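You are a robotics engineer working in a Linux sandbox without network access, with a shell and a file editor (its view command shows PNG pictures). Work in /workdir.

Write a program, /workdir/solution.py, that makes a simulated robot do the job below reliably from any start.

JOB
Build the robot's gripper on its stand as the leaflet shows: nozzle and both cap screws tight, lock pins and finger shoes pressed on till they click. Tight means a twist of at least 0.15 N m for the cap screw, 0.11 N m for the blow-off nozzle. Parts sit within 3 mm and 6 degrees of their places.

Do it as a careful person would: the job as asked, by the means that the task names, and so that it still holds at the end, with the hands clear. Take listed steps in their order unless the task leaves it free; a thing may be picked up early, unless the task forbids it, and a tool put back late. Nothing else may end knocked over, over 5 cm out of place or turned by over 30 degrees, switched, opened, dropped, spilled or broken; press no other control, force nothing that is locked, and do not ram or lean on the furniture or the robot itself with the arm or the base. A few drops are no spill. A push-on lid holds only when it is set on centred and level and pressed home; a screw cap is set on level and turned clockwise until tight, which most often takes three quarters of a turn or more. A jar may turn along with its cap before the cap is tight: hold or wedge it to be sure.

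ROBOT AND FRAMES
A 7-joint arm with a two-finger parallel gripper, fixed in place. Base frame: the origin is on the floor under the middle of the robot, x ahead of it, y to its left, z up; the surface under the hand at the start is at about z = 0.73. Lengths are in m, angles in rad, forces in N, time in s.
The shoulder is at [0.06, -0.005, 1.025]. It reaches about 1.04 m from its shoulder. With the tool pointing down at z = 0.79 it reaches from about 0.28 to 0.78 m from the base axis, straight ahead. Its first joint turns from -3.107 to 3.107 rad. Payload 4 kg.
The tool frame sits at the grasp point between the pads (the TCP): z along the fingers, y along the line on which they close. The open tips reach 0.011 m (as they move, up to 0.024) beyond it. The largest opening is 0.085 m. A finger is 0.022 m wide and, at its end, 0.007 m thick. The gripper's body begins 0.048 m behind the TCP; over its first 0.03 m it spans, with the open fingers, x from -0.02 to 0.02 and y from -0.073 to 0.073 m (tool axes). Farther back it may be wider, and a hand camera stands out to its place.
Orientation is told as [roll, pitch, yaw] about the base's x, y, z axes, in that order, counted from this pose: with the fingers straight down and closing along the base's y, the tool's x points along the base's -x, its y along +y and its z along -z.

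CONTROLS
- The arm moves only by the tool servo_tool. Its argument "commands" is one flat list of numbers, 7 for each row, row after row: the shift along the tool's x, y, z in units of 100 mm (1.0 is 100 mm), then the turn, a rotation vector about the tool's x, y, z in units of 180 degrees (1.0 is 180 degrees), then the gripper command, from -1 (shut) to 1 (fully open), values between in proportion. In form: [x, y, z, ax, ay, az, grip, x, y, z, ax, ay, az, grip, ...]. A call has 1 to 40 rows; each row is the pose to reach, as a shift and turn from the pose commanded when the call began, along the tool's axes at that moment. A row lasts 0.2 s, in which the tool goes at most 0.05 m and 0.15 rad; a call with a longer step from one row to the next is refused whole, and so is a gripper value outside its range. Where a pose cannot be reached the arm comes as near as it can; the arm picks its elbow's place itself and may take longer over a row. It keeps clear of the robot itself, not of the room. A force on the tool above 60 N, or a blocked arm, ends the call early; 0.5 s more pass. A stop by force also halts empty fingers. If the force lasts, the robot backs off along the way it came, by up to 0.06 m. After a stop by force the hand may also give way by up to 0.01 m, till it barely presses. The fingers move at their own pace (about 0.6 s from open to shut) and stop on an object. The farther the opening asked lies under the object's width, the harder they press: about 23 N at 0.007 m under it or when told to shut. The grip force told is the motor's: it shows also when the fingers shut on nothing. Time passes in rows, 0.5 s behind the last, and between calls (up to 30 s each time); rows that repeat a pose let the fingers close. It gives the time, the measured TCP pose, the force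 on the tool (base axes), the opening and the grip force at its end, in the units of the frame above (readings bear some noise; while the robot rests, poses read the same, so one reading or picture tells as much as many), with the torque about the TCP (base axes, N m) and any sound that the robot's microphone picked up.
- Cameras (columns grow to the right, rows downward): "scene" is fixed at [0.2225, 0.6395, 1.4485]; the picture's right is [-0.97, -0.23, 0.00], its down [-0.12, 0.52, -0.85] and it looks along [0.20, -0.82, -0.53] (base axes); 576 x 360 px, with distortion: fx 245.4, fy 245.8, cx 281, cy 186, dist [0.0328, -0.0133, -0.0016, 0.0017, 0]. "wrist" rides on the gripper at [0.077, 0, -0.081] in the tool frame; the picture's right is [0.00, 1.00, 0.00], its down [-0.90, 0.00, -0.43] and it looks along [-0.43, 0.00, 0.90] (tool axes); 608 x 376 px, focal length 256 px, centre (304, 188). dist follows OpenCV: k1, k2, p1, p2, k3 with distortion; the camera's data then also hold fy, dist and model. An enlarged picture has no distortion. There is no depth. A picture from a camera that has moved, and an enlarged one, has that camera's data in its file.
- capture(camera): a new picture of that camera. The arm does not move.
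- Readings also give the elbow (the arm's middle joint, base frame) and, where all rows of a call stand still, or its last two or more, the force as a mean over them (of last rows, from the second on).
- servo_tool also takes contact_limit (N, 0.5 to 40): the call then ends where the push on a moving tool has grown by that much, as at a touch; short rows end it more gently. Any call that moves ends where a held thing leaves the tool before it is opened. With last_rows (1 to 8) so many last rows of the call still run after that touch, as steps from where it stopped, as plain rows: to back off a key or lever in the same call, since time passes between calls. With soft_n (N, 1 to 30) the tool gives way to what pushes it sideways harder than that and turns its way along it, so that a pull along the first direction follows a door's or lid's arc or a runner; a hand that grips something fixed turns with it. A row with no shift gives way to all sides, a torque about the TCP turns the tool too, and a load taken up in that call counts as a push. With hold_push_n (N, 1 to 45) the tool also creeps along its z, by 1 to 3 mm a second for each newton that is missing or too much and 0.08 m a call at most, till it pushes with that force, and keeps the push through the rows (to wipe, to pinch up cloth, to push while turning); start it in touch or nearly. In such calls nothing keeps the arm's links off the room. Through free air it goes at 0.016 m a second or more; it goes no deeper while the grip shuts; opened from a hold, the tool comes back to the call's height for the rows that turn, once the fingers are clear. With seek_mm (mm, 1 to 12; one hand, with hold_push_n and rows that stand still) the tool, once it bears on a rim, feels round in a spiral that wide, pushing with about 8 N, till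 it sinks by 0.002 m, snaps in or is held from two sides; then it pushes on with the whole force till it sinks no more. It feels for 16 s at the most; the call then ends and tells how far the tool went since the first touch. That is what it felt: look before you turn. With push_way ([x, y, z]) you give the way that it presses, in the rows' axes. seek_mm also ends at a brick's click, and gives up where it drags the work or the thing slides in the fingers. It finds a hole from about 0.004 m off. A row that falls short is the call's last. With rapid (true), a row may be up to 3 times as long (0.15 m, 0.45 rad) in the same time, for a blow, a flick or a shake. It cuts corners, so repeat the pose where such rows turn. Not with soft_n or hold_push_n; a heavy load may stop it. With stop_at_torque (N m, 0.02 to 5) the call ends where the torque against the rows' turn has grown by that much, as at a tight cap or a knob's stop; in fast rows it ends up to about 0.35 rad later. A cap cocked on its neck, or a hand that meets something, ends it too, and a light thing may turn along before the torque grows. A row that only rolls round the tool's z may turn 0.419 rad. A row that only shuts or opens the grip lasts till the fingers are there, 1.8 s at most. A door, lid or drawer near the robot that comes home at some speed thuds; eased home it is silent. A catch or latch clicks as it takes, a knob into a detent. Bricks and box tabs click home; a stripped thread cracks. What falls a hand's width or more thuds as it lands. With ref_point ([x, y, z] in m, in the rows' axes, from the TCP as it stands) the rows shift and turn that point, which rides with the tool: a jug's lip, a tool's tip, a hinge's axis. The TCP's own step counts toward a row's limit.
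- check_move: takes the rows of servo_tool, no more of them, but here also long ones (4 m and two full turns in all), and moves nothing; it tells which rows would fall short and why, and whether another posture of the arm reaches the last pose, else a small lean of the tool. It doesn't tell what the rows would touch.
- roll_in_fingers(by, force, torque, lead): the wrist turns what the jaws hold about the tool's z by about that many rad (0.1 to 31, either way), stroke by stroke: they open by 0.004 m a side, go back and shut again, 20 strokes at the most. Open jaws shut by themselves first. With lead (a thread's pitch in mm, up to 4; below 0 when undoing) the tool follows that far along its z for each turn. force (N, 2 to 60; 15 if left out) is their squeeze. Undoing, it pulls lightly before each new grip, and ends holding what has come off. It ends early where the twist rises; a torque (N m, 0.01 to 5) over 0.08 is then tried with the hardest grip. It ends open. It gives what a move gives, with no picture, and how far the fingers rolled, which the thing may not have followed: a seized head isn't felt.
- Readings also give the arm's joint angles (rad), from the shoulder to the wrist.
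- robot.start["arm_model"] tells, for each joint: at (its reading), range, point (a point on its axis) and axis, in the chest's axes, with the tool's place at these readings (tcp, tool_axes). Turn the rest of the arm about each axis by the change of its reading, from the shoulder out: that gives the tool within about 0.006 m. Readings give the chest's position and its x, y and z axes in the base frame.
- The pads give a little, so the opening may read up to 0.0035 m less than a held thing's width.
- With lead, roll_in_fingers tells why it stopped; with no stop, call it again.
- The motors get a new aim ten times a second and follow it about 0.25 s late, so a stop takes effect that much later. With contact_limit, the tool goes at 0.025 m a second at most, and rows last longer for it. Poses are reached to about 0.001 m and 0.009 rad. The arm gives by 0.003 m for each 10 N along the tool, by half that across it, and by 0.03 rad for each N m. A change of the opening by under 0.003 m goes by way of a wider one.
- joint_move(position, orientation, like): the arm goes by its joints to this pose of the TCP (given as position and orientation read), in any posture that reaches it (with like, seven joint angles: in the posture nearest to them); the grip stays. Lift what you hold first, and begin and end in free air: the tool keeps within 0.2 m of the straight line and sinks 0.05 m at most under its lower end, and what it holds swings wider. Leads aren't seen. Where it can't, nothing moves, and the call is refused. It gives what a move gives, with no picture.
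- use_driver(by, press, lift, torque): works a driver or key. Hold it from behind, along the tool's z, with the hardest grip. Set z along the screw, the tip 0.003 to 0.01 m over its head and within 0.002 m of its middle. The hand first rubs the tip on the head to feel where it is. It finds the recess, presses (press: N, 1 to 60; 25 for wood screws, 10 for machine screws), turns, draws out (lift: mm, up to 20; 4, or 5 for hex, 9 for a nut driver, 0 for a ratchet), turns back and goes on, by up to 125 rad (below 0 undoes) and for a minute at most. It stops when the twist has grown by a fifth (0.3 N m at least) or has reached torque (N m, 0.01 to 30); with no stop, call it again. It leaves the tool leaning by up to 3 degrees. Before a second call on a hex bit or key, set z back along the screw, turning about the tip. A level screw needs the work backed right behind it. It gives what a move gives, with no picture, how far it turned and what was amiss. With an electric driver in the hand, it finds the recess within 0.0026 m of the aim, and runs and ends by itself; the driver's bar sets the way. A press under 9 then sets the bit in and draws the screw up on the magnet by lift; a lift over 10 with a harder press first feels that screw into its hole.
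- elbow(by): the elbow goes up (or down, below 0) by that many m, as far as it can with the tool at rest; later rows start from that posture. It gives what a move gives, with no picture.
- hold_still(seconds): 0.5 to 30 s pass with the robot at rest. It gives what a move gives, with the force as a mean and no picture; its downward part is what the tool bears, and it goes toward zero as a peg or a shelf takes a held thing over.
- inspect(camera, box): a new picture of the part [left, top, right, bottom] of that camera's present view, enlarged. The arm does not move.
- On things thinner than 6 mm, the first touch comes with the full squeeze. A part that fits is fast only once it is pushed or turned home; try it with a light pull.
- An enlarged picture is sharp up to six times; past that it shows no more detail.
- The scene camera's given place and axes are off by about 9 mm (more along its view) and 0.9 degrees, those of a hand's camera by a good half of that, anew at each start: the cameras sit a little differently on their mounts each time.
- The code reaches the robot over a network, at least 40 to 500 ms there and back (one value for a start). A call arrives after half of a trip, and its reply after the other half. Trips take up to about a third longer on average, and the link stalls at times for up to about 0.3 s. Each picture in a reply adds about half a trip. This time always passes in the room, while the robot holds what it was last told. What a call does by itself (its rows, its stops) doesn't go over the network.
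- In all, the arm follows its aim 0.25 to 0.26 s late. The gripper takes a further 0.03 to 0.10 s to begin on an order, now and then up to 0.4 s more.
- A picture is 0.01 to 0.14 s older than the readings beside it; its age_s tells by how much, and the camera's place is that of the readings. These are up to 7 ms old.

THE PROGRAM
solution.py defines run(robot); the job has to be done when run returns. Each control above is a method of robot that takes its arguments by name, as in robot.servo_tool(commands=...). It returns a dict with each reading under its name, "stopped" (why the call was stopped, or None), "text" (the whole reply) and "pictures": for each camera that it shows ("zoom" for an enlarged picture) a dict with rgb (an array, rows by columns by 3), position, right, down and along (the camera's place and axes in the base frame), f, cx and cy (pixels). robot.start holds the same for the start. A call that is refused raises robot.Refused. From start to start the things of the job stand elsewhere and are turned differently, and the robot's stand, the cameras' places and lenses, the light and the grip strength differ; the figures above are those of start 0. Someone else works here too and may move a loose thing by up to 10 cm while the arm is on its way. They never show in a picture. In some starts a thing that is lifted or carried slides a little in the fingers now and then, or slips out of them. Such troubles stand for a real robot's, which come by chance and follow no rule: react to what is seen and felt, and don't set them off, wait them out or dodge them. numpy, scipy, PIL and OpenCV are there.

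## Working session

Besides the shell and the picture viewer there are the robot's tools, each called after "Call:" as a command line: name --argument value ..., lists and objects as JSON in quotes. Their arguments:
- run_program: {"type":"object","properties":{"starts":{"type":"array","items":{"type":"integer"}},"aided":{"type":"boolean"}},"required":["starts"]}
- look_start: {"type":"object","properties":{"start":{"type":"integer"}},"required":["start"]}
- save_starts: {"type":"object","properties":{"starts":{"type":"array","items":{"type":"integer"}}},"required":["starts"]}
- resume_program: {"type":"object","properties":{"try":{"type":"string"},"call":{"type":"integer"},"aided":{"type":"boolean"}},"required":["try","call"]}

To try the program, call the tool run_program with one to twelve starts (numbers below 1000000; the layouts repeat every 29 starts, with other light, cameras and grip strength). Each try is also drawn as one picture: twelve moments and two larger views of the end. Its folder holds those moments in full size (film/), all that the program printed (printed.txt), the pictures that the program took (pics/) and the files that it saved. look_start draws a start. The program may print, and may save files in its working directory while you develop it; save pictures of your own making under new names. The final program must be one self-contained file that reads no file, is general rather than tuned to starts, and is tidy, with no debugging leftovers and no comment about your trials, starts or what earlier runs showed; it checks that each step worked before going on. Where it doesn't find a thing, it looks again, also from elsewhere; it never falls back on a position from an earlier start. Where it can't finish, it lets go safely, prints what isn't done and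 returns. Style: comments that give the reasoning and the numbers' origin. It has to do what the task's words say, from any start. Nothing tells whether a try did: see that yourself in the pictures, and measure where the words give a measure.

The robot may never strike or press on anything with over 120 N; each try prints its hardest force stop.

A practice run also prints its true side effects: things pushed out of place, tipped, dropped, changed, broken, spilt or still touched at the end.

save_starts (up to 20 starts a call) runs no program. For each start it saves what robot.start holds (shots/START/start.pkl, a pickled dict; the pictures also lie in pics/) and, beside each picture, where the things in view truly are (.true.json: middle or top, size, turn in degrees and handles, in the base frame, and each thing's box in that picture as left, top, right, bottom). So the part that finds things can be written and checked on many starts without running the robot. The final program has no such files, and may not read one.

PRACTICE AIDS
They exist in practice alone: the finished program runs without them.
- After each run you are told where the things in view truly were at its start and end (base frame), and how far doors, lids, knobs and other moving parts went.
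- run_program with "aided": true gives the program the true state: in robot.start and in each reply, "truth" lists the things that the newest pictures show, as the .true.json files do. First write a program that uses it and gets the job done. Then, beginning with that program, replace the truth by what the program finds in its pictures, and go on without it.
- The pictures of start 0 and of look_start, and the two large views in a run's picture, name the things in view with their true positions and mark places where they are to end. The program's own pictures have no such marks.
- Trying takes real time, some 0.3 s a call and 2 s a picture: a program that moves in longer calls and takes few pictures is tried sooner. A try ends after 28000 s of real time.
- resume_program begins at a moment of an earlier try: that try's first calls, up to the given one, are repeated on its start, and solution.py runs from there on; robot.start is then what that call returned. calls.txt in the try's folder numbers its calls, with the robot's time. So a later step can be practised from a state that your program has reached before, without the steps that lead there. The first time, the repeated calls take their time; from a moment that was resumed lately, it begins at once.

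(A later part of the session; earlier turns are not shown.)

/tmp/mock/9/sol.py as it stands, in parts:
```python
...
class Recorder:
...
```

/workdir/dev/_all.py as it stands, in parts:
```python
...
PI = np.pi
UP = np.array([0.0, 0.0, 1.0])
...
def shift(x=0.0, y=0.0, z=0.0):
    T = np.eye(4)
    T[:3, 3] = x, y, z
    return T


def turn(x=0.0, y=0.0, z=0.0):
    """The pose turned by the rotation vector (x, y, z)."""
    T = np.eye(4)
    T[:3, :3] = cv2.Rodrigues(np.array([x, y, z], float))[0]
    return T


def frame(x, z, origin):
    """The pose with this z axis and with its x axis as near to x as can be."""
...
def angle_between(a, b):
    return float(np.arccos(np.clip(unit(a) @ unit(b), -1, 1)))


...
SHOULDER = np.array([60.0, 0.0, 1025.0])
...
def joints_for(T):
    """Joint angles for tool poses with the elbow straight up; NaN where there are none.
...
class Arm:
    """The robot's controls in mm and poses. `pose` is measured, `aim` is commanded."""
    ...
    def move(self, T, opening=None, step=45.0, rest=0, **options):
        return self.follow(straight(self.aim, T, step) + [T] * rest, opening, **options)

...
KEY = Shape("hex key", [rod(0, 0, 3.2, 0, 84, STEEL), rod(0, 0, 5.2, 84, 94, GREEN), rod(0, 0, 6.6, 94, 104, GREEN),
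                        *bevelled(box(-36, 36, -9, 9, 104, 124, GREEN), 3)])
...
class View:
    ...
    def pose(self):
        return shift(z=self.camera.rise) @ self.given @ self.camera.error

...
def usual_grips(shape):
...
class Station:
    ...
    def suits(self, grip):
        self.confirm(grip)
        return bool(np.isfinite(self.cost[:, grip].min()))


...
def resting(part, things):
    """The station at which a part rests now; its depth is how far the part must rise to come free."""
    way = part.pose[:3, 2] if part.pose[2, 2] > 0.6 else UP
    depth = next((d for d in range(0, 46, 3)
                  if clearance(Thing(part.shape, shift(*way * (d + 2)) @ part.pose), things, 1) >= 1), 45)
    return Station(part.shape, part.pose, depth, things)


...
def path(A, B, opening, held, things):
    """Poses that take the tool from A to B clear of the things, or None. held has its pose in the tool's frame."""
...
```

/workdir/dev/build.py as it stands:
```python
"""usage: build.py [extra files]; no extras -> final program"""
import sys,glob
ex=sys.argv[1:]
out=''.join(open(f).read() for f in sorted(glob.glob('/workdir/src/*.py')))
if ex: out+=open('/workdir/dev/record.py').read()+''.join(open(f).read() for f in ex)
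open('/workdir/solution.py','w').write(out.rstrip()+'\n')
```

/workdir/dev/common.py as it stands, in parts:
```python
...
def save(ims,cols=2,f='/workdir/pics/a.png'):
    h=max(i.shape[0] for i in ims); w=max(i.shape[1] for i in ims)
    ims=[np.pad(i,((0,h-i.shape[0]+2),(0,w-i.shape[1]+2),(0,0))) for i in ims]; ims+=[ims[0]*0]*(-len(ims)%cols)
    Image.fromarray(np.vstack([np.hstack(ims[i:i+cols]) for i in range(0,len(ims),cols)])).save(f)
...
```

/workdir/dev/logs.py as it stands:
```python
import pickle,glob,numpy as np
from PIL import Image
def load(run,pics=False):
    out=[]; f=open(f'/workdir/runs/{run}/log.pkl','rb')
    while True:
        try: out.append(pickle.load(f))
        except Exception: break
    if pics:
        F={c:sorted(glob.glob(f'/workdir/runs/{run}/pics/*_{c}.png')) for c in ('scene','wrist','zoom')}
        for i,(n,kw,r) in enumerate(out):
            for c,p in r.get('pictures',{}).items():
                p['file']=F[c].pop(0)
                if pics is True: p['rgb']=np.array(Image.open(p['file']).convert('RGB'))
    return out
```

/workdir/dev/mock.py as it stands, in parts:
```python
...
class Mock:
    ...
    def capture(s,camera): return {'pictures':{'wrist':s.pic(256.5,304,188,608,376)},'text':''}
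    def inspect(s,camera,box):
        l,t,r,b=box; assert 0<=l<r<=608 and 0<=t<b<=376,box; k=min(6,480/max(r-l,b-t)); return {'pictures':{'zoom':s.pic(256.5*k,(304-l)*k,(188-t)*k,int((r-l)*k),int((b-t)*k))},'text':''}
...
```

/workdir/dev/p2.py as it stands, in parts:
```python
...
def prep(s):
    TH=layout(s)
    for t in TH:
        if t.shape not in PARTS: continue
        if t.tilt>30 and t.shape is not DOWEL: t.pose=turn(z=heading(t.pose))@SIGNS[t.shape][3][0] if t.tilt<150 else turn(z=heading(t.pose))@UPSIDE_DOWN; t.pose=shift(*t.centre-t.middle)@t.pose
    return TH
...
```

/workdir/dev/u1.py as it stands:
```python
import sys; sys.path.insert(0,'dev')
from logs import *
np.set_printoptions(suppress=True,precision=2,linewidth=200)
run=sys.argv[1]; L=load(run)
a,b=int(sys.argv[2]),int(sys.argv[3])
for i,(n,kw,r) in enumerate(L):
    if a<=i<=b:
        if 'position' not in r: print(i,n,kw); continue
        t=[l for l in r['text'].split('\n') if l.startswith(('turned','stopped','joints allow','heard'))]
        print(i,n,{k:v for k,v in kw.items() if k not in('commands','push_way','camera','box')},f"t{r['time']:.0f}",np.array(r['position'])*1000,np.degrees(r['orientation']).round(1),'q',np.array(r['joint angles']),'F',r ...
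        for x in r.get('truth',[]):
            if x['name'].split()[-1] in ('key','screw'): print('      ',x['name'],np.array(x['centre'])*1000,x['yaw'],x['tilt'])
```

```bash
cd /workdir; ls runs/013_start1; grep -n -i "driver\|turned\|key\|screw" runs/013_start1/printed.txt | cut -c1-260 | tail -40; grep -n "use_driver" -B25 -A12 runs/013_start1/solution.py | tail -70 | cut -c1-200
```

```text
calls.txt
film
film.png
pics
printed.txt
solution.py
2:key time: 493.9 | p: [0.7482, -0.1834, 0.8582] | F: [-0.3, 0.0, 0.3] | mean force: [-0.15, 0.01, 0.07] | T: [0.0, -0.03, 0.0] | w: 0.018 | grip_force: 28.1
4:drive [-0.002, -0.014, 0.016] time: 560.5 | p: [0.6126, -0.02, 0.9312] | F: [0.9, -0.6, -0.5] | T: [0.02, 0.0, 0.01] | w: 0.018 | grip_force: 28.2 | turned: 6.336 None
5:[{'name': 'cap screw', 'centre': [0.607, -0.019, 0.745], 'size': [0.013, 0.013, 0.026], 'yaw': -171.0, 'tilt': 80, 'foot_top_z': [0.734, 0.757]}, {'name': 'cap screw', 'centre': [0.613, -0.021, 0.793], 'size': [0.013, 0.013, 0.026], 'yaw': 116.0, 'tilt': 0, 
6:drive [-0.002, -0.013, 0.169] time: 619.4 | p: [0.6127, -0.0202, 0.931] | F: [0.9, 0.0, -1.2] | T: [-0.02, 0.02, 0.01] | w: 0.018 | grip_force: 28.5 | turned: 13.544 None
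7:[{'name': 'cap screw', 'centre': [0.607, -0.019, 0.745], 'size': [0.013, 0.013, 0.026], 'yaw': -171.0, 'tilt': 80, 'foot_top_z': [0.734, 0.757]}, {'name': 'cap screw', 'centre': [0.613, -0.021, 0.79], 'size': [0.013, 0.013, 0.026], 'yaw': -3.0, 'tilt': 0, 'f
8:drive [-0.002, -0.019, 0.541] time: 673.8 | p: [0.6124, -0.0214, 0.9184] | F: [-0.1, 0.0, 0.8] | T: [0.07, 0.03, 0.0] | w: 0.018 | grip_force: 28.9 | turned: 15.08 | stopped: the twist has grown the twist has grown
9:[{'name': 'cap screw', 'centre': [0.607, -0.019, 0.745], 'size': [0.013, 0.013, 0.026], 'yaw': -171.0, 'tilt': 80, 'foot_top_z': [0.734, 0.757]}, {'name': 'cap screw', 'centre': [0.613, -0.021, 0.787], 'size': [0.013, 0.013, 0.026], 'yaw': -149.0, 'tilt': 0,
79-    def all_(n): return [t for t in T if t['name']==n]
80-    nz=[0.6522,0.2185]; S=np.array([nz[0]-0.0372,nz[1]-0.1738,0.73]); SR=Rz(-pi/2)
81-    def at(x,y,z): return S+SR@np.array([x,y,z])/1000
82-    def go(p,yaw):
83-        if a.p[2]<0.93: a.move([a.p[0],a.p[1],0.93])
84-        a.jump([p[0],p[1],0.93],rpy([0,0,yaw]))
85-    def pick(P,yaw,w,h,op=0.016):
86-        a.move(a.p,g=G(w+op)); go(P,yaw); z=P[2]+h+tip(w)
87-        a.move([P[0],P[1],z+0.03]); a.move([P[0],P[1],z],step=0.01); r=a.move(a.p,g=-1,hold=3); print('grasp',brief(r))
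88-        a.move([P[0],P[1],z+0.02],step=0.01); r=a.move([P[0],P[1],0.93],hold=3); print(' lifted',brief(r)); robot.inspect(camera='wrist',box=[204,170,404,294])
89-    def put(P,yaw,w,h,depth,op=0.008,push=10):
90-        go(P,yaw); z=P[2]+h+tip(w)
91-        a.move([P[0],P[1],z+depth+0.004]); robot.inspect(camera='wrist',box=[204,170,404,294])
92-        r=a.move([P[0],P[1],z-0.003],step=0.005,contact_limit=5); print(' down: left %.1f'%((a.mp[2]-z)*1000),brief(r))
93-        if a.mp[2]-z>0.0015:
94-            r=a.move(a.p,hold=4,hold_push_n=push,seek_mm=4); a.sync(); print(' seek: left %.1f'%((a.mp[2]-z)*1000),brief(r))
95-    def leave(w,op=0.008):
96-        a.move(a.p,g=G(w+op),hold=2); p=a.p+[0,0,0.02]; r=a.move(p,step=0.01); print(' left',a.err); a.move([p[0],p[1],0.93]); robot.inspect(camera='wrist',box=[154,100,454,286])
97-    def foot(t): return np.array([t['centre'][0],t['centre'][1],t['foot_top_z'][0]])
98-    k=all_('t-handle hex key')[0]; P=foot(k); w=0.018; h=0.100
99-    a.move(a.p,g=G(0.04)); a.jump([P[0]-0.05,P[1],0.93],rpy([0,0,pi/2])); a.move([P[0],P[1],0.895]); print(a.err,a.last['joint angles'])
100-    z=P[2]+h+tip(w); a.move([P[0],P[1],z],step=0.01); r=a.move(a.p,g=-1,hold=3); print('key',brief(r))
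101-    r=a.move([P[0],P[1],z+0.03],step=0.005); print(a.err,brief(r)); a.move([P[0]-0.05,P[1],z+0.05]);a.move([P[0]-0.08,P[1],0.99]); robot.inspect(camera='wrist',box=[204,150,404,274])
102-    Q=np.array([0.614,-0.021,0.807]); a.jump([Q[0],Q[1],0.99],rpy([0,0,pi/2])); a.move(Q+[0,0,h+tip(w)+0.006]); robot.inspect(camera='wrist',box=[204,120,404,244])
103-    for i in range(3):
104:        r=a.take(robot.use_driver(by=60,press=10,lift=5,torque=0.25)); a.sync(); print('drive',r['orientation'],brief(r),r['stopped']); r2=robot.inspect(camera='wrist',box=[204,120,404,244]); prin
105-        if 'twist' in r['text'] or 'torque of' in r['text']: break
106-    r=a.move(a.p+[0,0,0.02],step=0.005); print(brief(r)); a.move([a.p[0],a.p[1],0.99])
107-    a.jump([P[0]-0.08,P[1],0.99],rpy([0,0,pi/2])); a.move([P[0]-0.05,P[1],z+0.05]);a.move([P[0],P[1],z+0.03]);robot.inspect(camera='wrist',box=[204,120,404,244]); r=a.move([P[0],P[1],z],step=0.005
108-    a.move(a.p,g=G(0.04),hold=2); a.move([P[0],P[1],0.895]); a.move([P[0]-0.05,P[1],0.93])
109-    for t,x in zip(all_('gripper finger'),(-33,33)):
110-        y=np.radians(t['yaw']); s=np.sign(x)
111-        pick(foot(t)+Rz(y)@[-0.013,0,0],y+pi,0.024,0.026); put(at(x-13*s,0,54+46),pi-s*pi/2+pi if False else (pi/2 if s>0 else 1.5*pi),0.024,0.026,0.008); leave(0.024,0.006)
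112-    r=robot.capture(camera='wrist'); print([t for t in r['truth'] if 'gripper finger' in t['name']])
113-    for t,x in zip(all_('lock pin'),(-42,42)):
114-        P=foot(t)
115-        pick(P,pi,0.016,0.024); put(at(x,0,54+40),pi/2,0.016,0.024,0.018); 
116-        r=a.move(a.p,hold=10,hold_push_n=25); a.sync(); print('push',brief(r)); leave(0.016)
```

```bash
cd /workdir; cat > dev/u2.py <<'E'
import sys; sys.path.insert(0,'dev')
from logs import *
run=sys.argv[1]; L=load(run,'names')
idx=[int(x) for x in sys.argv[2].split(',')]
ims=[]
for i in idx:
    j=i
    while not L[j][2].get('pictures'): j-=1
    for c,p in L[j][2]['pictures'].items():
        im=Image.open(p['file']).convert('RGB'); print(j,c,im.size,round(p['f']))
        h=int(sys.argv[3]) if len(sys.argv)>3 else 500
        ims.append(im.resize((int(im.width*h/im.height),h),Image.LANCZOS))
W=sum(i.width for i in ims); o=Image.new('RGB',(W,ims[0].height)); x=0
for i in ims: o.paste(i,(x,0)); x+=i.width
o.save('/tmp/u2.png')
E
sed -n 60,88p runs/020_start3/trace.txt | cut -c1-220; python3 dev/u2.py 020_start3 230,232,269 600
```

```text
[179 386s cpu54]  plan 0/0 w13 o25/25 c0.0/0.2 at[-4. -4.]
[188 402s cpu54]  pick True width 13.0
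[190 409s cpu54]  hold [0. 0. 0.] 0.0deg err [ 0.  -0.5 -0.4] tilt 0/0
[193 415s cpu54]    . servo_tool {'contact_limit': 7} | stopped in row 13: the force on the tool changed by as much as was asked; the commanded pose now lies on the row's line, as far along as the tool got 
[193 415s cpu54]  lowered [-0.1  0.8  0.8] F [-2.1  1.9  0.4]
[201 430s cpu55]  measure cap screw [-66.   1.  64.] b0.93 err [-0.  -1.2  0.4] tilt 0/0
[201 430s cpu55] == 7 mounting the right screw
[207 442s cpu55]  measure cap screw [  34. -169.   13.] b0.90 err [-0.1 -0.6  0. ] tilt 2/0
[207 442s cpu56]  plan 2/0 w13 o25/25 c0.2/0.2 at[-4. -4.]
[216 457s cpu56]  pick True width 13.1
[220 465s cpu56]  hold [0. 0. 0.] 0.0deg err [-0.4 -0.5  0. ] tilt 0/3
[224 473s cpu56]    . servo_tool {'contact_limit': 7} | stopped in row 13: the force on the tool changed by as much as was asked; the commanded pose now lies on the row's line, as far along as the tool got 
[224 473s cpu56]  lowered [-0.3 -1.5  0.9] F [-0.2  0.4  1.3]
[232 487s cpu57]  measure cap screw [67. -0. 65.] b0.97 err [-0.5 -1.5  0.6] tilt 0/0
[232 487s cpu57] == 8 tightening the screws
[236 494s cpu57]  measure hex key [230. 133.  65.] b0.71 err [-0.1 -1.1 -0.6] dyaw 0.0 tilt 0/0
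[236 494s cpu58]  measure hex key [230. 133.  86.] b0.34 err [ 0.3 -0.7 19.7] dyaw -3.2 tilt 0/0
[236 494s cpu58]  plan 15/15 w72 o84/84 c0.1/0.1 at[ -0. -12.]>0/0 w18 o30/30 c0.1/0.0 at[  0. -12.]
[245 509s cpu58]  pick True width 72.2
[247 515s cpu58]  hold [-1.9 -0.5  1.2] 0.4deg err [-0.9 -1.5 -2. ] dyaw -0.1 tilt 1/1
[252 525s cpu58]    . servo_tool {'contact_limit': 7} | stopped in row 18: the force on the tool changed by as much as was asked; the commanded pose now lies on the row's line, as far along as the tool got 
[253 527s cpu58]  press 10 False z 14.5 F [-1.4 -0.2  9.9]
[253 527s cpu58]  lowered [0.9 0.5 4.5] F [-1.4 -0.2  9.9]
[259 536s cpu59]  measure hex key [-218.  -58.   79.] b0.67 err [ 0.3 -1.2 -0.2] dyaw 0.3 tilt 0/0
[259 536s cpu59]  measure hex key [-218.  -58.   79.] b0.67 err [ 0.3 -1.2 -0.2] dyaw 0.3 tilt 0/0
[259 536s cpu59]  plan 0/0 w18 o30/30 c0.1/0.0 at[  0. -12.]
[267 550s cpu59]  pick True width 18.2
[269 553s cpu59]  hold [-1.2  0.3  0.6] 0.4deg err [-1.7 -0.6 -1. ] dyaw -0.1 tilt 1/1
[271 618s cpu60]    . use_driver {'by': 60, 'press': 10, 'lift': 5, 'torque': 0.25} | turned: 0.0 | stopped: the bit has found no recess 
228 zoom (608, 376) 1608
232 zoom (608, 376) 1581
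269 zoom (608, 376) 516
```

View /tmp/u2.png

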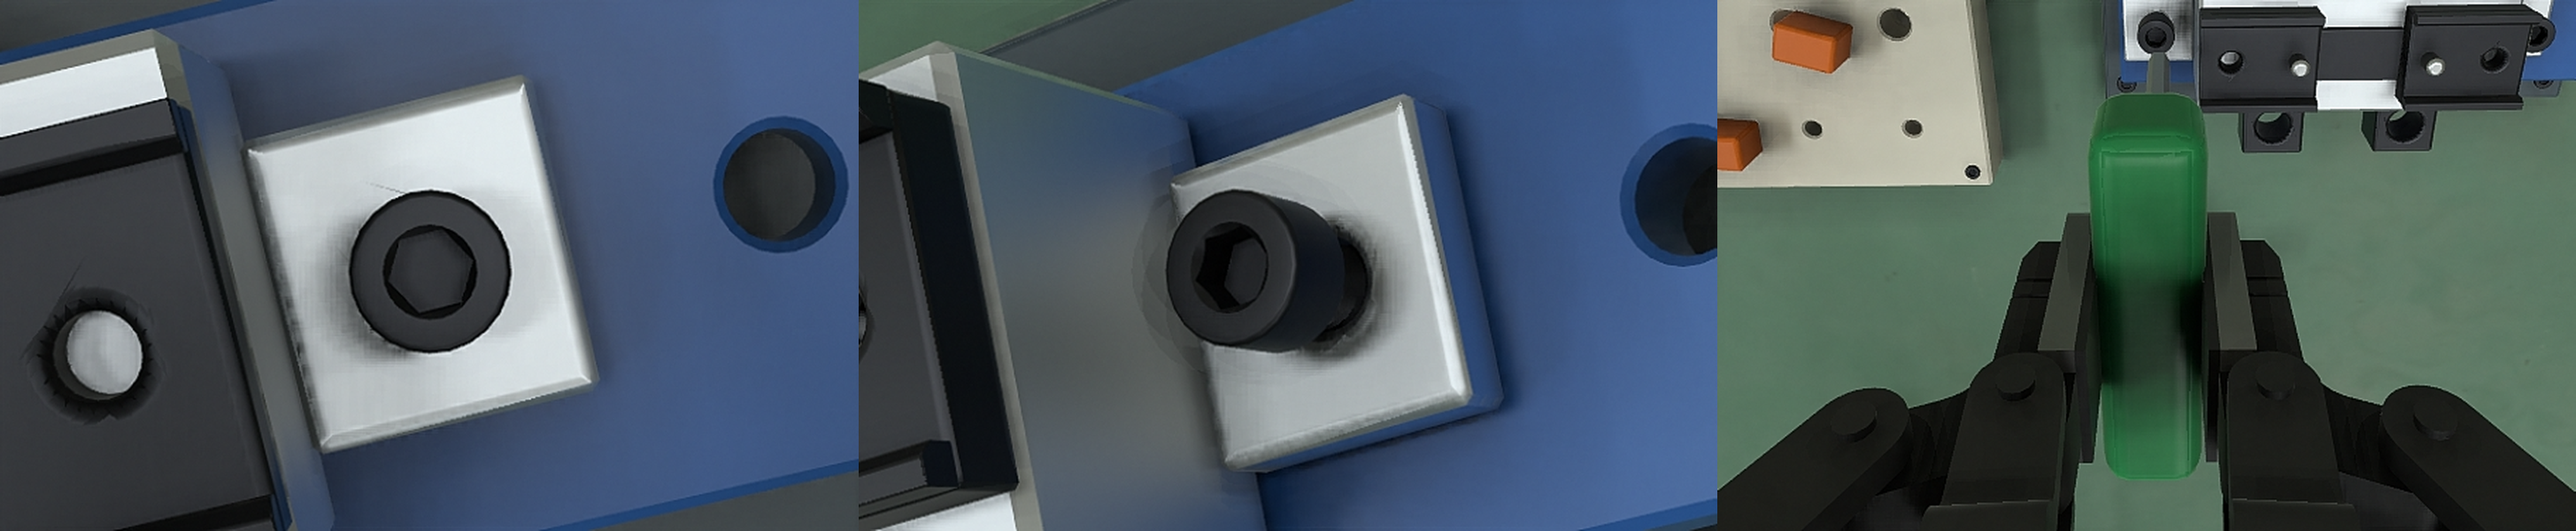

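```bash
cd /workdir; head -3 runs/020_start3/trace.txt | cut -c1-300; grep leaflet runs/020_start3/trace.txt; cat > dev/t_k1.py <<'E'


def run(robot):
    R = Recorder(robot); np.set_printoptions(suppress=True, precision=2)
    arm = Arm(R); arm.opening = 0
    T0 = frame((1, 0, 0), -UP, (616, 11, 957))
    # tip pictures over different grounds
    for p in ((616, 11, 957), (540, 150, 975), (480, 0, 975)):
        arm.move(shift(z=975 - arm.aim[2, 3]) @ arm.aim); arm.move(frame((1, 0, 0), -UP, (*p[:2], 975))); arm.move(frame((1, 0, 0), -UP, p), rest=3)
        R.inspect(camera='wrist', box=[254, 130, 354, 192])
    for k in range(4):
        arm.move(frame((1, 0, 0), -UP, (480, 0, 975)) @ turn(z=(k - 1.5) * PI / 2 * 0.999), rest=4)
        r = R.capture(camera='scene') if k == 0 else None
        c = robot.start['pictures'].get('scene') or r['pictures']['scene'] if k == 0 else c
        d = np.array([0.48, 0, 0.89]) - c['position']; u = c['cx'] + c['f'] * (d @ c['right']) / (d @ c['along']); v = c['cy'] + c['f'] * (d @ c['down']) / (d @ c['along'])
        R.inspect(camera='scene', box=[int(u - 48), int(v - 30), int(u + 48), int(v + 30)])
    print('done')
E
python3 dev/build.py dev/t_k1.py
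```

```text
[0 0s cpu1] == 0 finding the things
[57 93s cpu6]  leaflet [ 20. 303. 130.] b0.83 cam [ 2.9 -2.6 -9. ] bias [-0.3 -0.9  0.2]
[57 93s cpu9]  discover tray [-240.  -10.   14.] b0.65
[57 93s cpu6]  leaflet [ 20. 303. 130.] b0.83 cam [ 2.9 -2.6 -9. ] bias [-0.3 -0.9  0.2]
```

Call:
resume_program --try "020_start3" --call 268 --aided true

```text
start 3: the program ran to its end; ended at 572 s after 21 calls; force stops 0; side effects: none; picture: runs/021_start3/film.png
truly, at the start (base frame, m): adapter plate middle [0.431, -0.28, 0.737], turned 12.0 degrees; gripper body middle [0.76, -0.141, 0.756], turned 103.0 degrees; steel dowel middle [0.495, 0.099, 0.743], turned 43.0 degrees; jaw sensor middle [0.714, 0.236, 0.751], turned 47.0 degrees; gripper finger middle [0.583, -0.423, 0.758], turned -61.0 degrees; steel dowel middle [0.502, 0.165, 0.743], turned 178.0 degrees; jaw sensor middle [0.468, -0.023, 0.751], turned 44.0 degrees; gripper finger middle [0.514, -0.519, 0.758], turned 83.0 degrees; cap screw middle [0.446, -0.089, 0.743], turned 144.0 degrees; lock pin middle [0.75, 0.099, 0.747], turned -113.0 degrees; finger shoe middle [0.601, 0.149, 0.767], turned 163.0 degrees; cap screw middle [0.527, -0.201, 0.743], turned 65.0 degrees; lock pin middle [0.702, 0.076, 0.747], turned -108.0 degrees; finger shoe middle [0.555, 0.198, 0.767], turned -5.0 degrees; blow-off nozzle middle [0.653, 0.119, 0.788], turned -90.0 degrees; t-handle hex key middle [0.748, -0.285, 0.796], turned -90.0 degrees
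truly, at the end (base frame, m): adapter plate middle [0.615, -0.072, 0.777], turned -90.0 degrees; gripper body middle [0.611, -0.053, 0.818], turned -90.0 degrees; steel dowel middle [0.495, 0.099, 0.743], turned 43.0 degrees; jaw sensor middle [0.714, 0.236, 0.751], turned 47.0 degrees; gripper finger middle [0.583, -0.423, 0.758], turned -61.0 degrees; steel dowel middle [0.6, -0.023, 0.789], turned 158.0 degrees; jaw sensor middle [0.468, -0.023, 0.751], turned 44.0 degrees; cap screw middle [0.446, -0.089, 0.743], turned 144.0 degrees; lock pin middle [0.75, 0.099, 0.747], turned -113.0 degrees; finger shoe middle [0.601, 0.149, 0.767], turned 163.0 degrees; cap screw middle [0.527, -0.201, 0.743], turned 65.0 degrees; lock pin middle [0.702, 0.076, 0.747], turned -108.0 degrees; finger shoe middle [0.515, 0.202, 0.738], turned 89.0 degrees; blow-off nozzle middle [0.653, 0.119, 0.788], turned -90.0 degrees; t-handle hex key middle [0.531, 0.167, 0.767], turned -29.0 degrees
done
```

View /workdir/runs/021_start3/film.png

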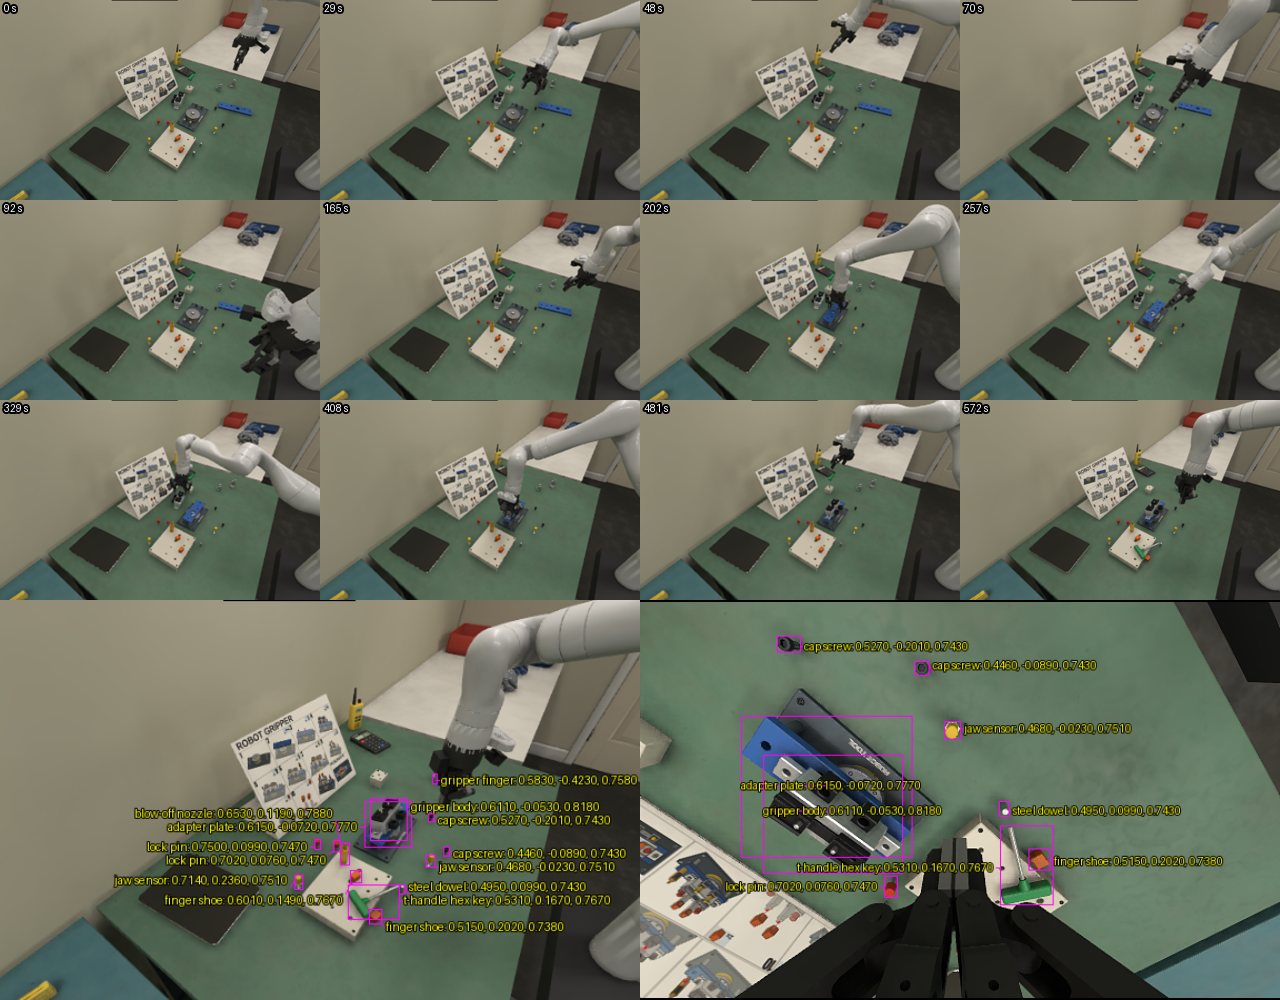

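```bash
cd /workdir; cat runs/021_start3/printed.txt | tail; sed -n '1,3p;60,62p;95,99p;266,272p' runs/021_start3/calls.txt; echo; sed -n '1,3p;60,62p;95,99p;266,272p' runs/020_start3/calls.txt; python3 dev/u1.py 021_start3 0 3
```

```text
done
1 7.8 s joint_move
2 9.6 s servo_tool
3 9.8 s capture
60 132.9 s servo_tool
61 135.7 s elbow
62 136.9 s servo_tool
95 209.9 s inspect
96 212.6 s servo_tool
97 212.8 s inspect
98 216.9 s servo_tool
99 217.0 s inspect
266 536.5 s servo_tool
267 538.0 s servo_tool
268 541.5 s servo_tool
269 542.4 s servo_tool
270 543.3 s servo_tool
271 544.8 s servo_tool
272 545.0 s inspect

1 7.8 s joint_move
2 9.7 s servo_tool
3 9.9 s capture
60 134.4 s servo_tool
61 137.4 s elbow
62 138.7 s servo_tool
95 229.9 s inspect
96 232.5 s servo_tool
97 232.7 s inspect
98 236.9 s servo_tool
99 237.0 s inspect
266 548.4 s servo_tool
267 549.9 s servo_tool
268 553.4 s servo_tool
269 553.6 s inspect
270 555.6 s servo_tool
271 618.4 s use_driver
272 622.7 s servo_tool
0 start {} t542 [616.3  14.1 980.8] [   1.     0.3 -179. ] q [ 0.13  0.64  0.19  1.18 -0.1   1.33  0.06] F [-0.7, -1.1, 0.2] w 0.0 ["joints allow a turn about the tool's z of: [3.491, -3.491]"]
       cap screw [446. -89. 743.] 144.0 0
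       cap screw [ 527. -201.  743.] 65.0 0
       t-handle hex key [531. 167. 767.] -29.0 90
1 servo_tool {} t542 [616.6  14.  975.5] [   1.     0.3 -179. ] q [ 0.13  0.64  0.19  1.19 -0.1   1.32  0.06] F [-0.4, 0.3, 1.0] w 0.0 ["joints allow a turn about the tool's z of: [3.665, -3.491]"]
       cap screw [446. -89. 743.] 144.0 0
       cap screw [ 527. -201.  743.] 65.0 0
       t-handle hex key [531. 167. 767.] -29.0 90
2 servo_tool {} t543 [616.8  10.8 975.7] [   0.3    0.4 -180. ] q [ 0.12  0.64  0.19  1.19 -0.11  1.32  0.06] F [-0.2, -0.2, 0.9] w 0.0 ["joints allow a turn about the tool's z of: [3.491, -3.491]"]
       cap screw [446. -89. 743.] 144.0 0
       cap screw [ 527. -201.  743.] 65.0 0
       t-handle hex key [531. 167. 767.] -29.0 90
3 servo_tool {} t545 [615.6  12.  957.8] [   0.3    0.2 -179.9] q [ 0.12  0.65  0.19  1.23 -0.11  1.27  0.06] F [0.5, 0.6, 0.5] w 0.0 ["joints allow a turn about the tool's z of: [3.665, -3.665]"]
       cap screw [446. -89. 743.] 144.0 0
       cap screw [ 527. -201.  743.] 65.0 0
       t-handle hex key [531. 167. 767.] -29.0 90
```

```bash
cd /workdir; ls runs/013_start1/pics | grep zoom | tail -40 | tr '\n' ' '; grep -n inspect runs/013_start1/calls.txt | sed -n '1,60p' | tr '\n' ';'
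```

```text
247_zoom.json 247_zoom.png 250_zoom.json 250_zoom.png 253_zoom.json 253_zoom.png 256_zoom.json 256_zoom.png 259_zoom.json 259_zoom.png 265_zoom.json 265_zoom.png 8:8 19.6 s inspect;11:11 24.1 s inspect;16:16 30.8 s inspect;24:24 44.0 s inspect;27:27 52.5 s inspect;32:32 59.4 s inspect;40:40 75.6 s inspect;43:43 79.5 s inspect;49:49 104.8 s inspect;57:57 118.2 s inspect;60:60 123.1 s inspect;66:66 132.7 s inspect;74:74 150.2 s inspect;77:77 163.1 s inspect;82:82 170.2 s inspect;90:90 187.1 s inspect;93:93 195.5 s inspect;98:98 202.6 s inspect;106:106 220.1 s inspect;109:109 227.9 s inspect;114:114 235.0 s inspect;124:124 253.7 s inspect;127:127 257.6 s inspect;129:129 258.6 s inspect;131:131 259.5 s inspect;133:133 260.5 s inspect;139:139 269.5 s inspect;151:151 289.4 s inspect;154:154 293.9 s inspect;157:157 356.8 s inspect;159:159 408.6 s inspect;161:161 420.4 s inspect;165:165 425.3 s inspect;173:173 442.2 s inspect;176:176 447.6 s inspect;182:182 457.4 s inspect;190:190 470.3 s inspect;193:193 474.3 s inspect;198:198 481.4 s inspect;208:208 499.6 s inspect;211:211 503.8 s inspect;213:213 560.9 s inspect;215:215 619.8 s inspect;217:217 674.2 s inspect;223:223 686.0 s inspect;
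```

```bash
cd /workdir; ls runs/013_start1/pics | tr '\n' ' '; python3 - <<'E'
from PIL import Image
import glob,json
fs=sorted(glob.glob('/workdir/runs/013_start1/pics/*_zoom.png'))[:6]
o=Image.new('RGB',(608*3,376*2))
for k,f in enumerate(fs): o.paste(Image.open(f),(608*(k%3),376*(k//3)))
o.save('/tmp/u2.png')
E
```

```text
238_wrist.json 238_wrist.png 247_zoom.json 247_zoom.png 250_zoom.json 250_zoom.png 253_zoom.json 253_zoom.png 256_zoom.json 256_zoom.png 259_zoom.json 259_zoom.png 265_zoom.json 265_zoom.png 
```

View /tmp/u2.png

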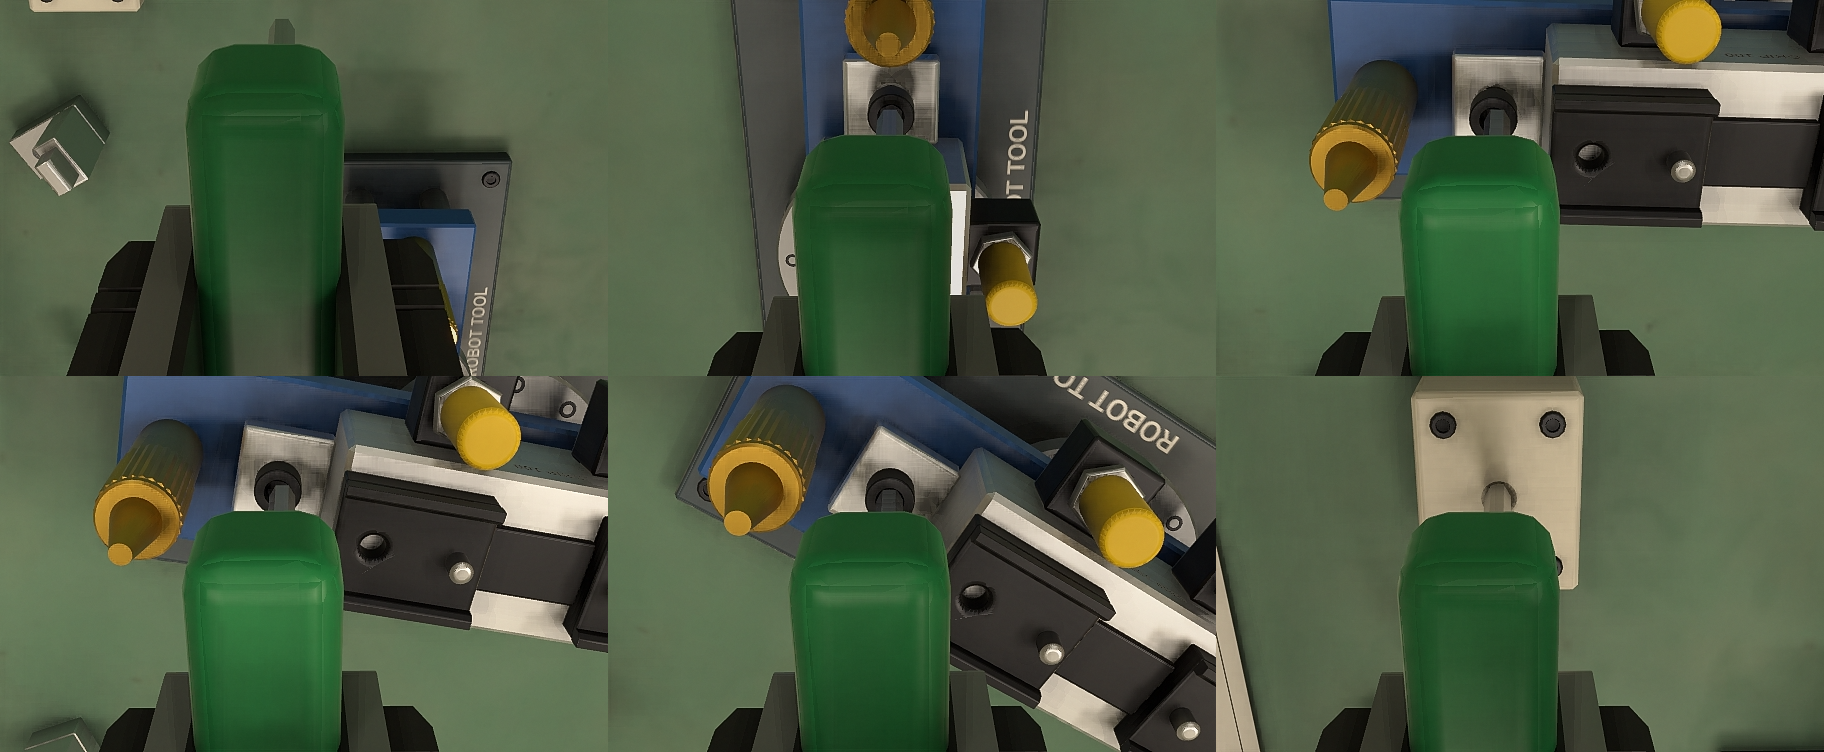

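```bash
cd /workdir; grep -n "key\|TROUBLE" runs/020_start0/trace.txt | sed -n 1,14p | cut -c1-260; grep -n "heard\|left the tool" runs/020_start*/trace.txt | cut -c1-220 | head -30; cat dev/mock.py | head -120
```

```text
4:[63 106s cpu11]  measure hex key [231. 133.  67.] b0.65 err [ 1.  -0.6  1. ] dyaw 0.1 tilt 0/0
5:[63 106s cpu12]  measure hex key [231. 133.  67.] b0.65 err [ 1.  -0.6  1. ] dyaw 0.1 tilt 0/0
6:[63 106s cpu12]  discover hex key [231. 133.  67.] b0.65
7:[63 106s cpu15]  discover key holder [230. 133.  17.] b0.81
92:[291 603s cpu93]  measure hex key [230. 133.  66.] b0.76 err [ 1.   0.  -0.2] dyaw -0.0 tilt 0/0
93:[291 603s cpu93]  measure hex key [232. 132.  96.] b0.09 err [-0.3 -2.1 30.3] dyaw -2.3 tilt 0/0
97:[299 619s cpu94] !! TROUBLE <run_path>.Trouble: the hex key has left the fingers
99:[305 628s cpu94]  measure hex key [-80.  53.  69.] b0.00 err [ 38.3 -19.7  60.5] dyaw 29.5 tilt 0/90
100:[305 628s cpu97]  measure hex key [-83.  53.  75.] b0.00 err [ 38.4 -16.8  65.7] dyaw 27.2 tilt 0/90
101:[305 628s cpu97]  discover hex key
102:[311 638s cpu100]  discover hex key
103:[351 692s cpu104]  discover hex key
104:[351 692s cpu104] !! TROUBLE <run_path>.Trouble: the hex key is not to be seen
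106:[361 712s cpu104]  measure hex key [-80.  54.  73.] b0.00 err [ 38.5 -19.7  64.2] dyaw 30.8 tilt 0/90
runs/020_start0/trace.txt:96:[299 619s cpu94]    . servo_tool {} | heard: thud | stopped in row 12: the held thing left the tool; the commanded pose is now the measured one 
runs/020_start10/trace.txt:41:[138 280s cpu52]    . servo_tool {} | stopped in row 9: the held thing left the tool; the commanded pose is now the measured one 
runs/020_start3/trace.txt:206:[584 2570s cpu81]    . servo_tool {'hold_push_n': 25} | heard: snap 
runs/020_start3/trace.txt:219:[612 2626s cpu85]    . servo_tool {'hold_push_n': 25} | heard: snap 
runs/020_start3/trace.txt:227:[639 2677s cpu86]    . servo_tool {'contact_limit': 7} | heard: snap | stopped in row 14: the force on the tool changed by as much as was asked; the commanded pose now lies on the row's line
runs/020_start3/trace.txt:237:[669 2739s cpu88]    . servo_tool {'hold_push_n': 10, 'seek_mm': 4} | the tool went since the first touch: [-0.0025, 0.0022, -0.0117] | heard: snap | stopped in row 2: it sank and bears agai
"""kinematic stand-in for the robot: catches Python errors and planning gaps. usage: mock.py start [opt=val]"""
import sys,os,time,json,numpy as np,cv2
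sys.path.insert(0,'/workdir/dev')
import p2,glob
src=''.join(open(f).read() for f in sorted(glob.glob('/workdir/src/*.py')))+open('/workdir/dev/record.py').read()+open('/workdir/dev/t_job.py').read()
start=int(sys.argv[1]); d=f'/tmp/mock/{start}'; os.makedirs(d,exist_ok=True); os.chdir(d); open('sol.py','w').write(src)
TH0=p2.prep(start)
exec(compile(src,d+'/sol.py','exec'),globals())
for a in sys.argv[2:]: OPT[a.split('=')[0]]=eval(a.split('=')[1])
TH=[Thing(SHAPES_[t.shape.name],t.pose) for t in TH0]
for t in TH:
    if abs(t.pose[2,3]-730)<1.1: t.pose[2,3]=730
mid=(LOOKS[:,:2]+LOOKS[:,2:4])/2; g=LOOKS[:,6]+np.log(MAT_RGB+8).mean()-mid.sum(1)/3
RGB=np.vstack([np.clip(np.exp(np.c_[g+mid[:,0],g,g+mid[:,1]])-8,0,255),[[25,25,25]]]); RGB[MAT]=MAT_RGB
class Mock:
    class Refused(Exception): pass
    def __init__(s):
        s.T=shift(506,-197,1046); s.T[:3,:3]=FINGERS_DOWN; s.w=85.; s.held=None; s.t=0; s.start=s.reply(); s.start['pictures']={'wrist':s.pic(256.5,304,188,608,376)}
    def reply(s,stopped=None,text=''):
        return {'position':s.T[:3,3]/1000,'orientation':Rotation.from_matrix(s.T[:3,:3]@FINGERS_DOWN).as_euler('xyz'),'joint angles':[0]*7,'gripper_width':s.w/1000,'contact_force':[0,0,0],'wrist_torque':[0,0,0],'stopped':stopped,'text':text,'time':s.t}
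    def pic(s,f,cx,cy,w,h):
        C=s.T@Camera.MOUNT; u,v=np.meshgrid(np.arange(w),np.arange(h)); r=unit(np.c_[(u.ravel()+.5-cx)/f,(v.ravel()+.5-cy)/f,np.ones(w*h)])@C[:3,:3].T
        m=np.concatenate([cast(TH,C[:3,3],q)[1] for q in np.array_split(r,8)])
        rgb=cv2.GaussianBlur(RGB[m].reshape(h,w,3),(0,0),.7)+np.random.normal(0,1.5,(h,w,3))
        return dict(rgb=np.clip(rgb,0,255).astype(np.uint8),f=f,cx=cx,cy=cy,position=C[:3,3]/1000,right=C[:3,0],down=C[:3,1],along=C[:3,2])
    def capture(s,camera): return {'pictures':{'wrist':s.pic(256.5,304,188,608,376)},'text':''}
    def inspect(s,camera,box):
        l,t,r,b=box; assert 0<=l<r<=608 and 0<=t<b<=376,box; k=min(6,480/max(r-l,b-t)); return {'pictures':{'zoom':s.pic(256.5*k,(304-l)*k,(188-t)*k,int((r-l)*k),int((b-t)*k))},'text':''}
    def joint_move(s,position,orientation,like):
        s.T=shift(*np.array(position)*1000); s.T[:3,:3]=Rotation.from_euler('xyz',orientation).as_matrix()@FINGERS_DOWN; return s.reply()
    def use_driver(s,**k):
        t=min((t for t in TH if t.shape is SCREW),key=lambda t:np.linalg.norm(t.middle-s.held.pose[:3,3])); t.pose[2,3]=774; return s.reply('the twist has grown')
    def roll_in_fingers(s,**k): [t for t in TH if t.shape is NOZZLE][0].pose[2,3]=773; return s.reply('the twist at the wrist rose to the torque asked for')
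    def hold_still(s,**k): return s.reply()
    def servo_tool(s,commands,**o):
        rows=np.reshape(commands,(-1,7)); assert 1<=len(rows)<=40; A=s.T; worst=9
        for r in rows:
            T=A@shift(*r[:3]*100)@turn(*r[3:6]*PI); a,b=gap(s.T,T); assert a<=50.01 and b<=.1501,(a,b); assert abs(r[6])<=1; s.T=T; s.t+=.2; w=(r[6]+1)*42.5
            if s.held: s.held.pose=T@s.rel
            if s.held and w>s.w:
                t=s.held; s.held=None; t.pose=shift(z=3)@t.pose; p=carry(inv(TH[1].pose),t.pose[:3,3])
                if t.shape.name in TRAY_HOLES and TH[1].distance(t.pose[None,:3,3])[0]<0: t.pose[2,3]=758-TRAY_HOLES[t.shape.name][2]
            if not s.held and w<s.w:
                for t in TH[3:]:
                    q=carry(inv(T),t.skin()); q=q[(abs(q[:,0])<11)&(q[:,2]<tip_reach(20))&(q[:,2]>-20)&(abs(q[:,1])<s.w/2)]
                    if len(q) and w<np.ptp(q[:,1]): s.held,s.rel,s.w=t,inv(T)@t.pose,np.ptp(q[:,1])-1
            if not s.held: s.w=w
            worst=min(worst,clearance(Thing(hand_shape(round(s.w),round(s.w)),T),[t for t in TH if t is not s.held],2))
        if worst<-.5: log('   !! hand collides',worst)
        if np.isinf(strain(s.T)): log('   !! out of reach')
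        s.t+=.6; return s.reply(text='sound: a click' if o.get('hold_push_n',0)>15 else '')
run(Mock())
```

```bash
cd /workdir; sed -n 1,40p dev/p2.py | cut -c1-220; cat dev/common.py | cut -c1-200 | head -50
```

```text
from p1 import *
import p1
def prep(s):
    TH=layout(s)
    for t in TH:
        if t.shape not in PARTS: continue
        if t.tilt>30 and t.shape is not DOWEL: t.pose=turn(z=heading(t.pose))@SIGNS[t.shape][3][0] if t.tilt<150 else turn(z=heading(t.pose))@UPSIDE_DOWN; t.pose=shift(*t.centre-t.middle)@t.pose
    return TH
if __name__=='__main__':
  for a in sys.argv[1:]:
    s,name=a.split(':'); TH=prep(int(s)); S=inv(TH[0].pose)
    for t in TH:
        if t.shape.name.split()[-1]==name:
            o=[x for x in TH if x is not t]
            near=sorted([(round(clearance(t,[x],40)+0,1) if False else round(x.distance(t.skin()).min(),1),x.shape.name) for x in o])[:3]
            print(a,'S',carry(S,t.middle).round(0),'r %.0f'%np.linalg.norm((t.middle-SHOULDER)[:2]),'tilt',t.tilt,'yaw-az %.0f'%np.degrees((heading(t.pose)-np.arctan2(t.middle[1],t.middle[0]-60)+PI)%(2*PI)-PI),near)
import sys,glob,types,numpy as np
sys.path.insert(0,'/workdir/dev')
from logs import load
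from PIL import Image
exec(compile(''.join(open(f).read() for f in sorted(glob.glob('/workdir/src/*.py'))),'/workdir/dev/_all.py','exec'),globals())
open('/workdir/dev/_all.py','w').write(''.join(open(f).read() for f in sorted(glob.glob('/workdir/src/*.py'))))
np.set_printoptions(suppress=True,precision=2,linewidth=170)
TS={'plate':(PLATE,(15.5,0,7)),'body':(BODY,(0,-10.5,26)),'finger':(FINGER,(0,0,28)),'pin':(PIN,(0,0,17.5)),'sensor':(SENSOR,(0,0,21.5)),'dowel':(DOWEL,(0,0,13)),'screw':(SCREW,(0,0,13)),'nozzle':(NOZ
STARTS=(6,7,8,9,20,21,22,23,24,25,27,28)
def true_things(L):
    o={}
    for n,k,r in L:
        for t in r.get('truth',[]): o[t['name'],tuple(t['centre'])]=t
    out=[]
    for t in o.values():
        k=t['name'].split()[-1]; T=shift(*np.array(t['centre'])*1000)@turn(z=np.radians(t['yaw']))
        if k in TS: th=Thing(TS[k][0],T@shift(*-np.array(TS[k][1]))); th.tilt=t['tilt']; th.centre=T[:3,3]; out.append(th)
        if k=='nozzle': S=shift(T[0,3],T[1,3],730)@turn(z=np.radians(t['yaw']))@shift(173.8,-37.2)
        if k=='leaflet': th=Thing(LEAFLET,T@shift(0,-96.5,-133)@turn(x=-0.468)); th.tilt=0; th.centre=T[:3,3]; out.append(th)
    fx=[Thing(STAND,S),Thing(TRAY,S@shift(-240.3,-10.3)),Thing(HOLDER,S@shift(230.2,132.8))]
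    for f in fx: f.tilt=0; f.centre=f.middle
    return fx+out
def save(ims,cols=2,f='/workdir/pics/a.png'):
    h=max(i.shape[0] for i in ims); w=max(i.shape[1] for i in ims)
    ims=[np.pad(i,((0,h-i.shape[0]+2),(0,w-i.shape[1]+2),(0,0))) for i in ims]; ims+=[ims[0]*0]*(-len(ims)%cols)
    Image.fromarray(np.vstack([np.hstack(ims[i:i+cols]) for i in range(0,len(ims),cols)])).save(f)
def tool_of(r):
    T=shift(*np.array(r['position'])*1000); T[:3,:3]=Rotation.from_euler('xyz',r['orientation']).as_matrix()@FINGERS_DOWN; return T
def views_of(L):
    cam=None; V=[]; last=L[0][2]
    for n,k,r in L[1:]:
        if 'position' in r: last=r
        for c,p in r.get('pictures',{}).items():
            cam=cam or Camera(p['rgb']); V.append(View(p,cam,last['gripper_width']*1000))
    return cam,V
def draw(view,things,others=(),crop=None,zoom=1,found=True):
    im=cv2.resize(view.rgb,None,fx=zoom,fy=zoom,interpolation=cv2.INTER_CUBIC)
    for t in things:
        o=Outline(t,view,[x for x in list(others)+list(things) if x is not t])
        if len(o.points)==0: continue
        uv=view.pixels(carry(t.pose,o.points)); off,st=o.search(2*max(.6,1.2*o.grain))
        for p,a,b in zip(uv,off,st):
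            ok=b>0.2 and abs(a)<max(.6,1.2*o.grain); q=np.round((p+.5)*zoom-.5).astype(int)
            cv2.circle(im,(int(q[0]),int(q[1])),1 if zoom>1 else 0,(255,0,255) if ok else (0,255,255),-1)
    if crop is not None:
        c=(view.pixels(crop[0])*zoom).astype(int); h=crop[1]; im=np.pad(im,((h,h),(h,h),(0,0))); c=np.clip(c,0,view.size*zoom); im=im[c[1]:c[1]+2*h,c[0]:c[0]+2*h]
    return im
```

```bash
cd /workdir; cat > dev/k0.py <<'E'
from p2 import *
for s in range(29):
    TH=prep(s); S=TH[0].pose; key=[t for t in TH if t.shape is KEY][0]; key.pose[2,3]=734
    o=[t for t in TH if t is not key]
    g=usual_grips(KEY); ok=abs(g.poses[:,:2,3]-g.centre[:2]).max(1)<99
    st=resting(key,o); res=[]
    for k in np.argsort(st.cost.min(0)+g.cost):
        if len(res)>=1: break
        if st.suits(k): res.append(k)
    k=res[0]; G=g.poses[k]; out=[]
    for x in (-66,66):
        P=np.array([S@shift(x,0,77)@turn(z=a)@G for a in np.radians(np.arange(0,360,5))]); q=joints_for(P); f=np.isfinite(q[:,0])
        best=cur=0
        for i in range(144):
            cur=cur+1 if f[i%72] and (cur==0 or abs(q[i%72,6]-q[(i-1)%72,6])<1) else int(f[i%72]); best=max(best,cur)
        out.append((best-1)*5)
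    print(s,'r %.0f'%np.linalg.norm((key.middle-SHOULDER)[:2]),'rs %.0f'%np.linalg.norm((S[:3,3]-SHOULDER)[:2]),'w',g.width[k],'lean %.0f'%np.degrees(angle_between(-G[:3,2],UP)),'cam side %.1f'%G[2,0],'cost %.1f'%st.cost[:,k].min(),'arcs',out)
E
cd dev; OMP_NUM_THREADS=1 python3 k0.py
```

```text
0 r 727 rs 556 w 72 lean 8 cam side 0.1 cost 0.1 arcs [305, 305]
1 r 712 rs 558 w 72 lean 8 cam side 0.1 cost 0.0 arcs [305, 305]
2 r 701 rs 564 w 72 lean 8 cam side 0.1 cost 0.0 arcs [305, 305]
3 r 745 rs 558 w 72 lean 15 cam side 0.3 cost 0.1 arcs [300, 305]Traceback (most recent call last):
  File "/workdir/dev/k0.py", line 3, in <module>
    TH=prep(s); S=TH[0].pose; key=[t for t in TH if t.shape is KEY][0]; key.pose[2,3]=734
                                  ~~~~~~~~~~~~~~~~~~~~~~~~~~~~~~~~~^^^
IndexError: list index out of range
```

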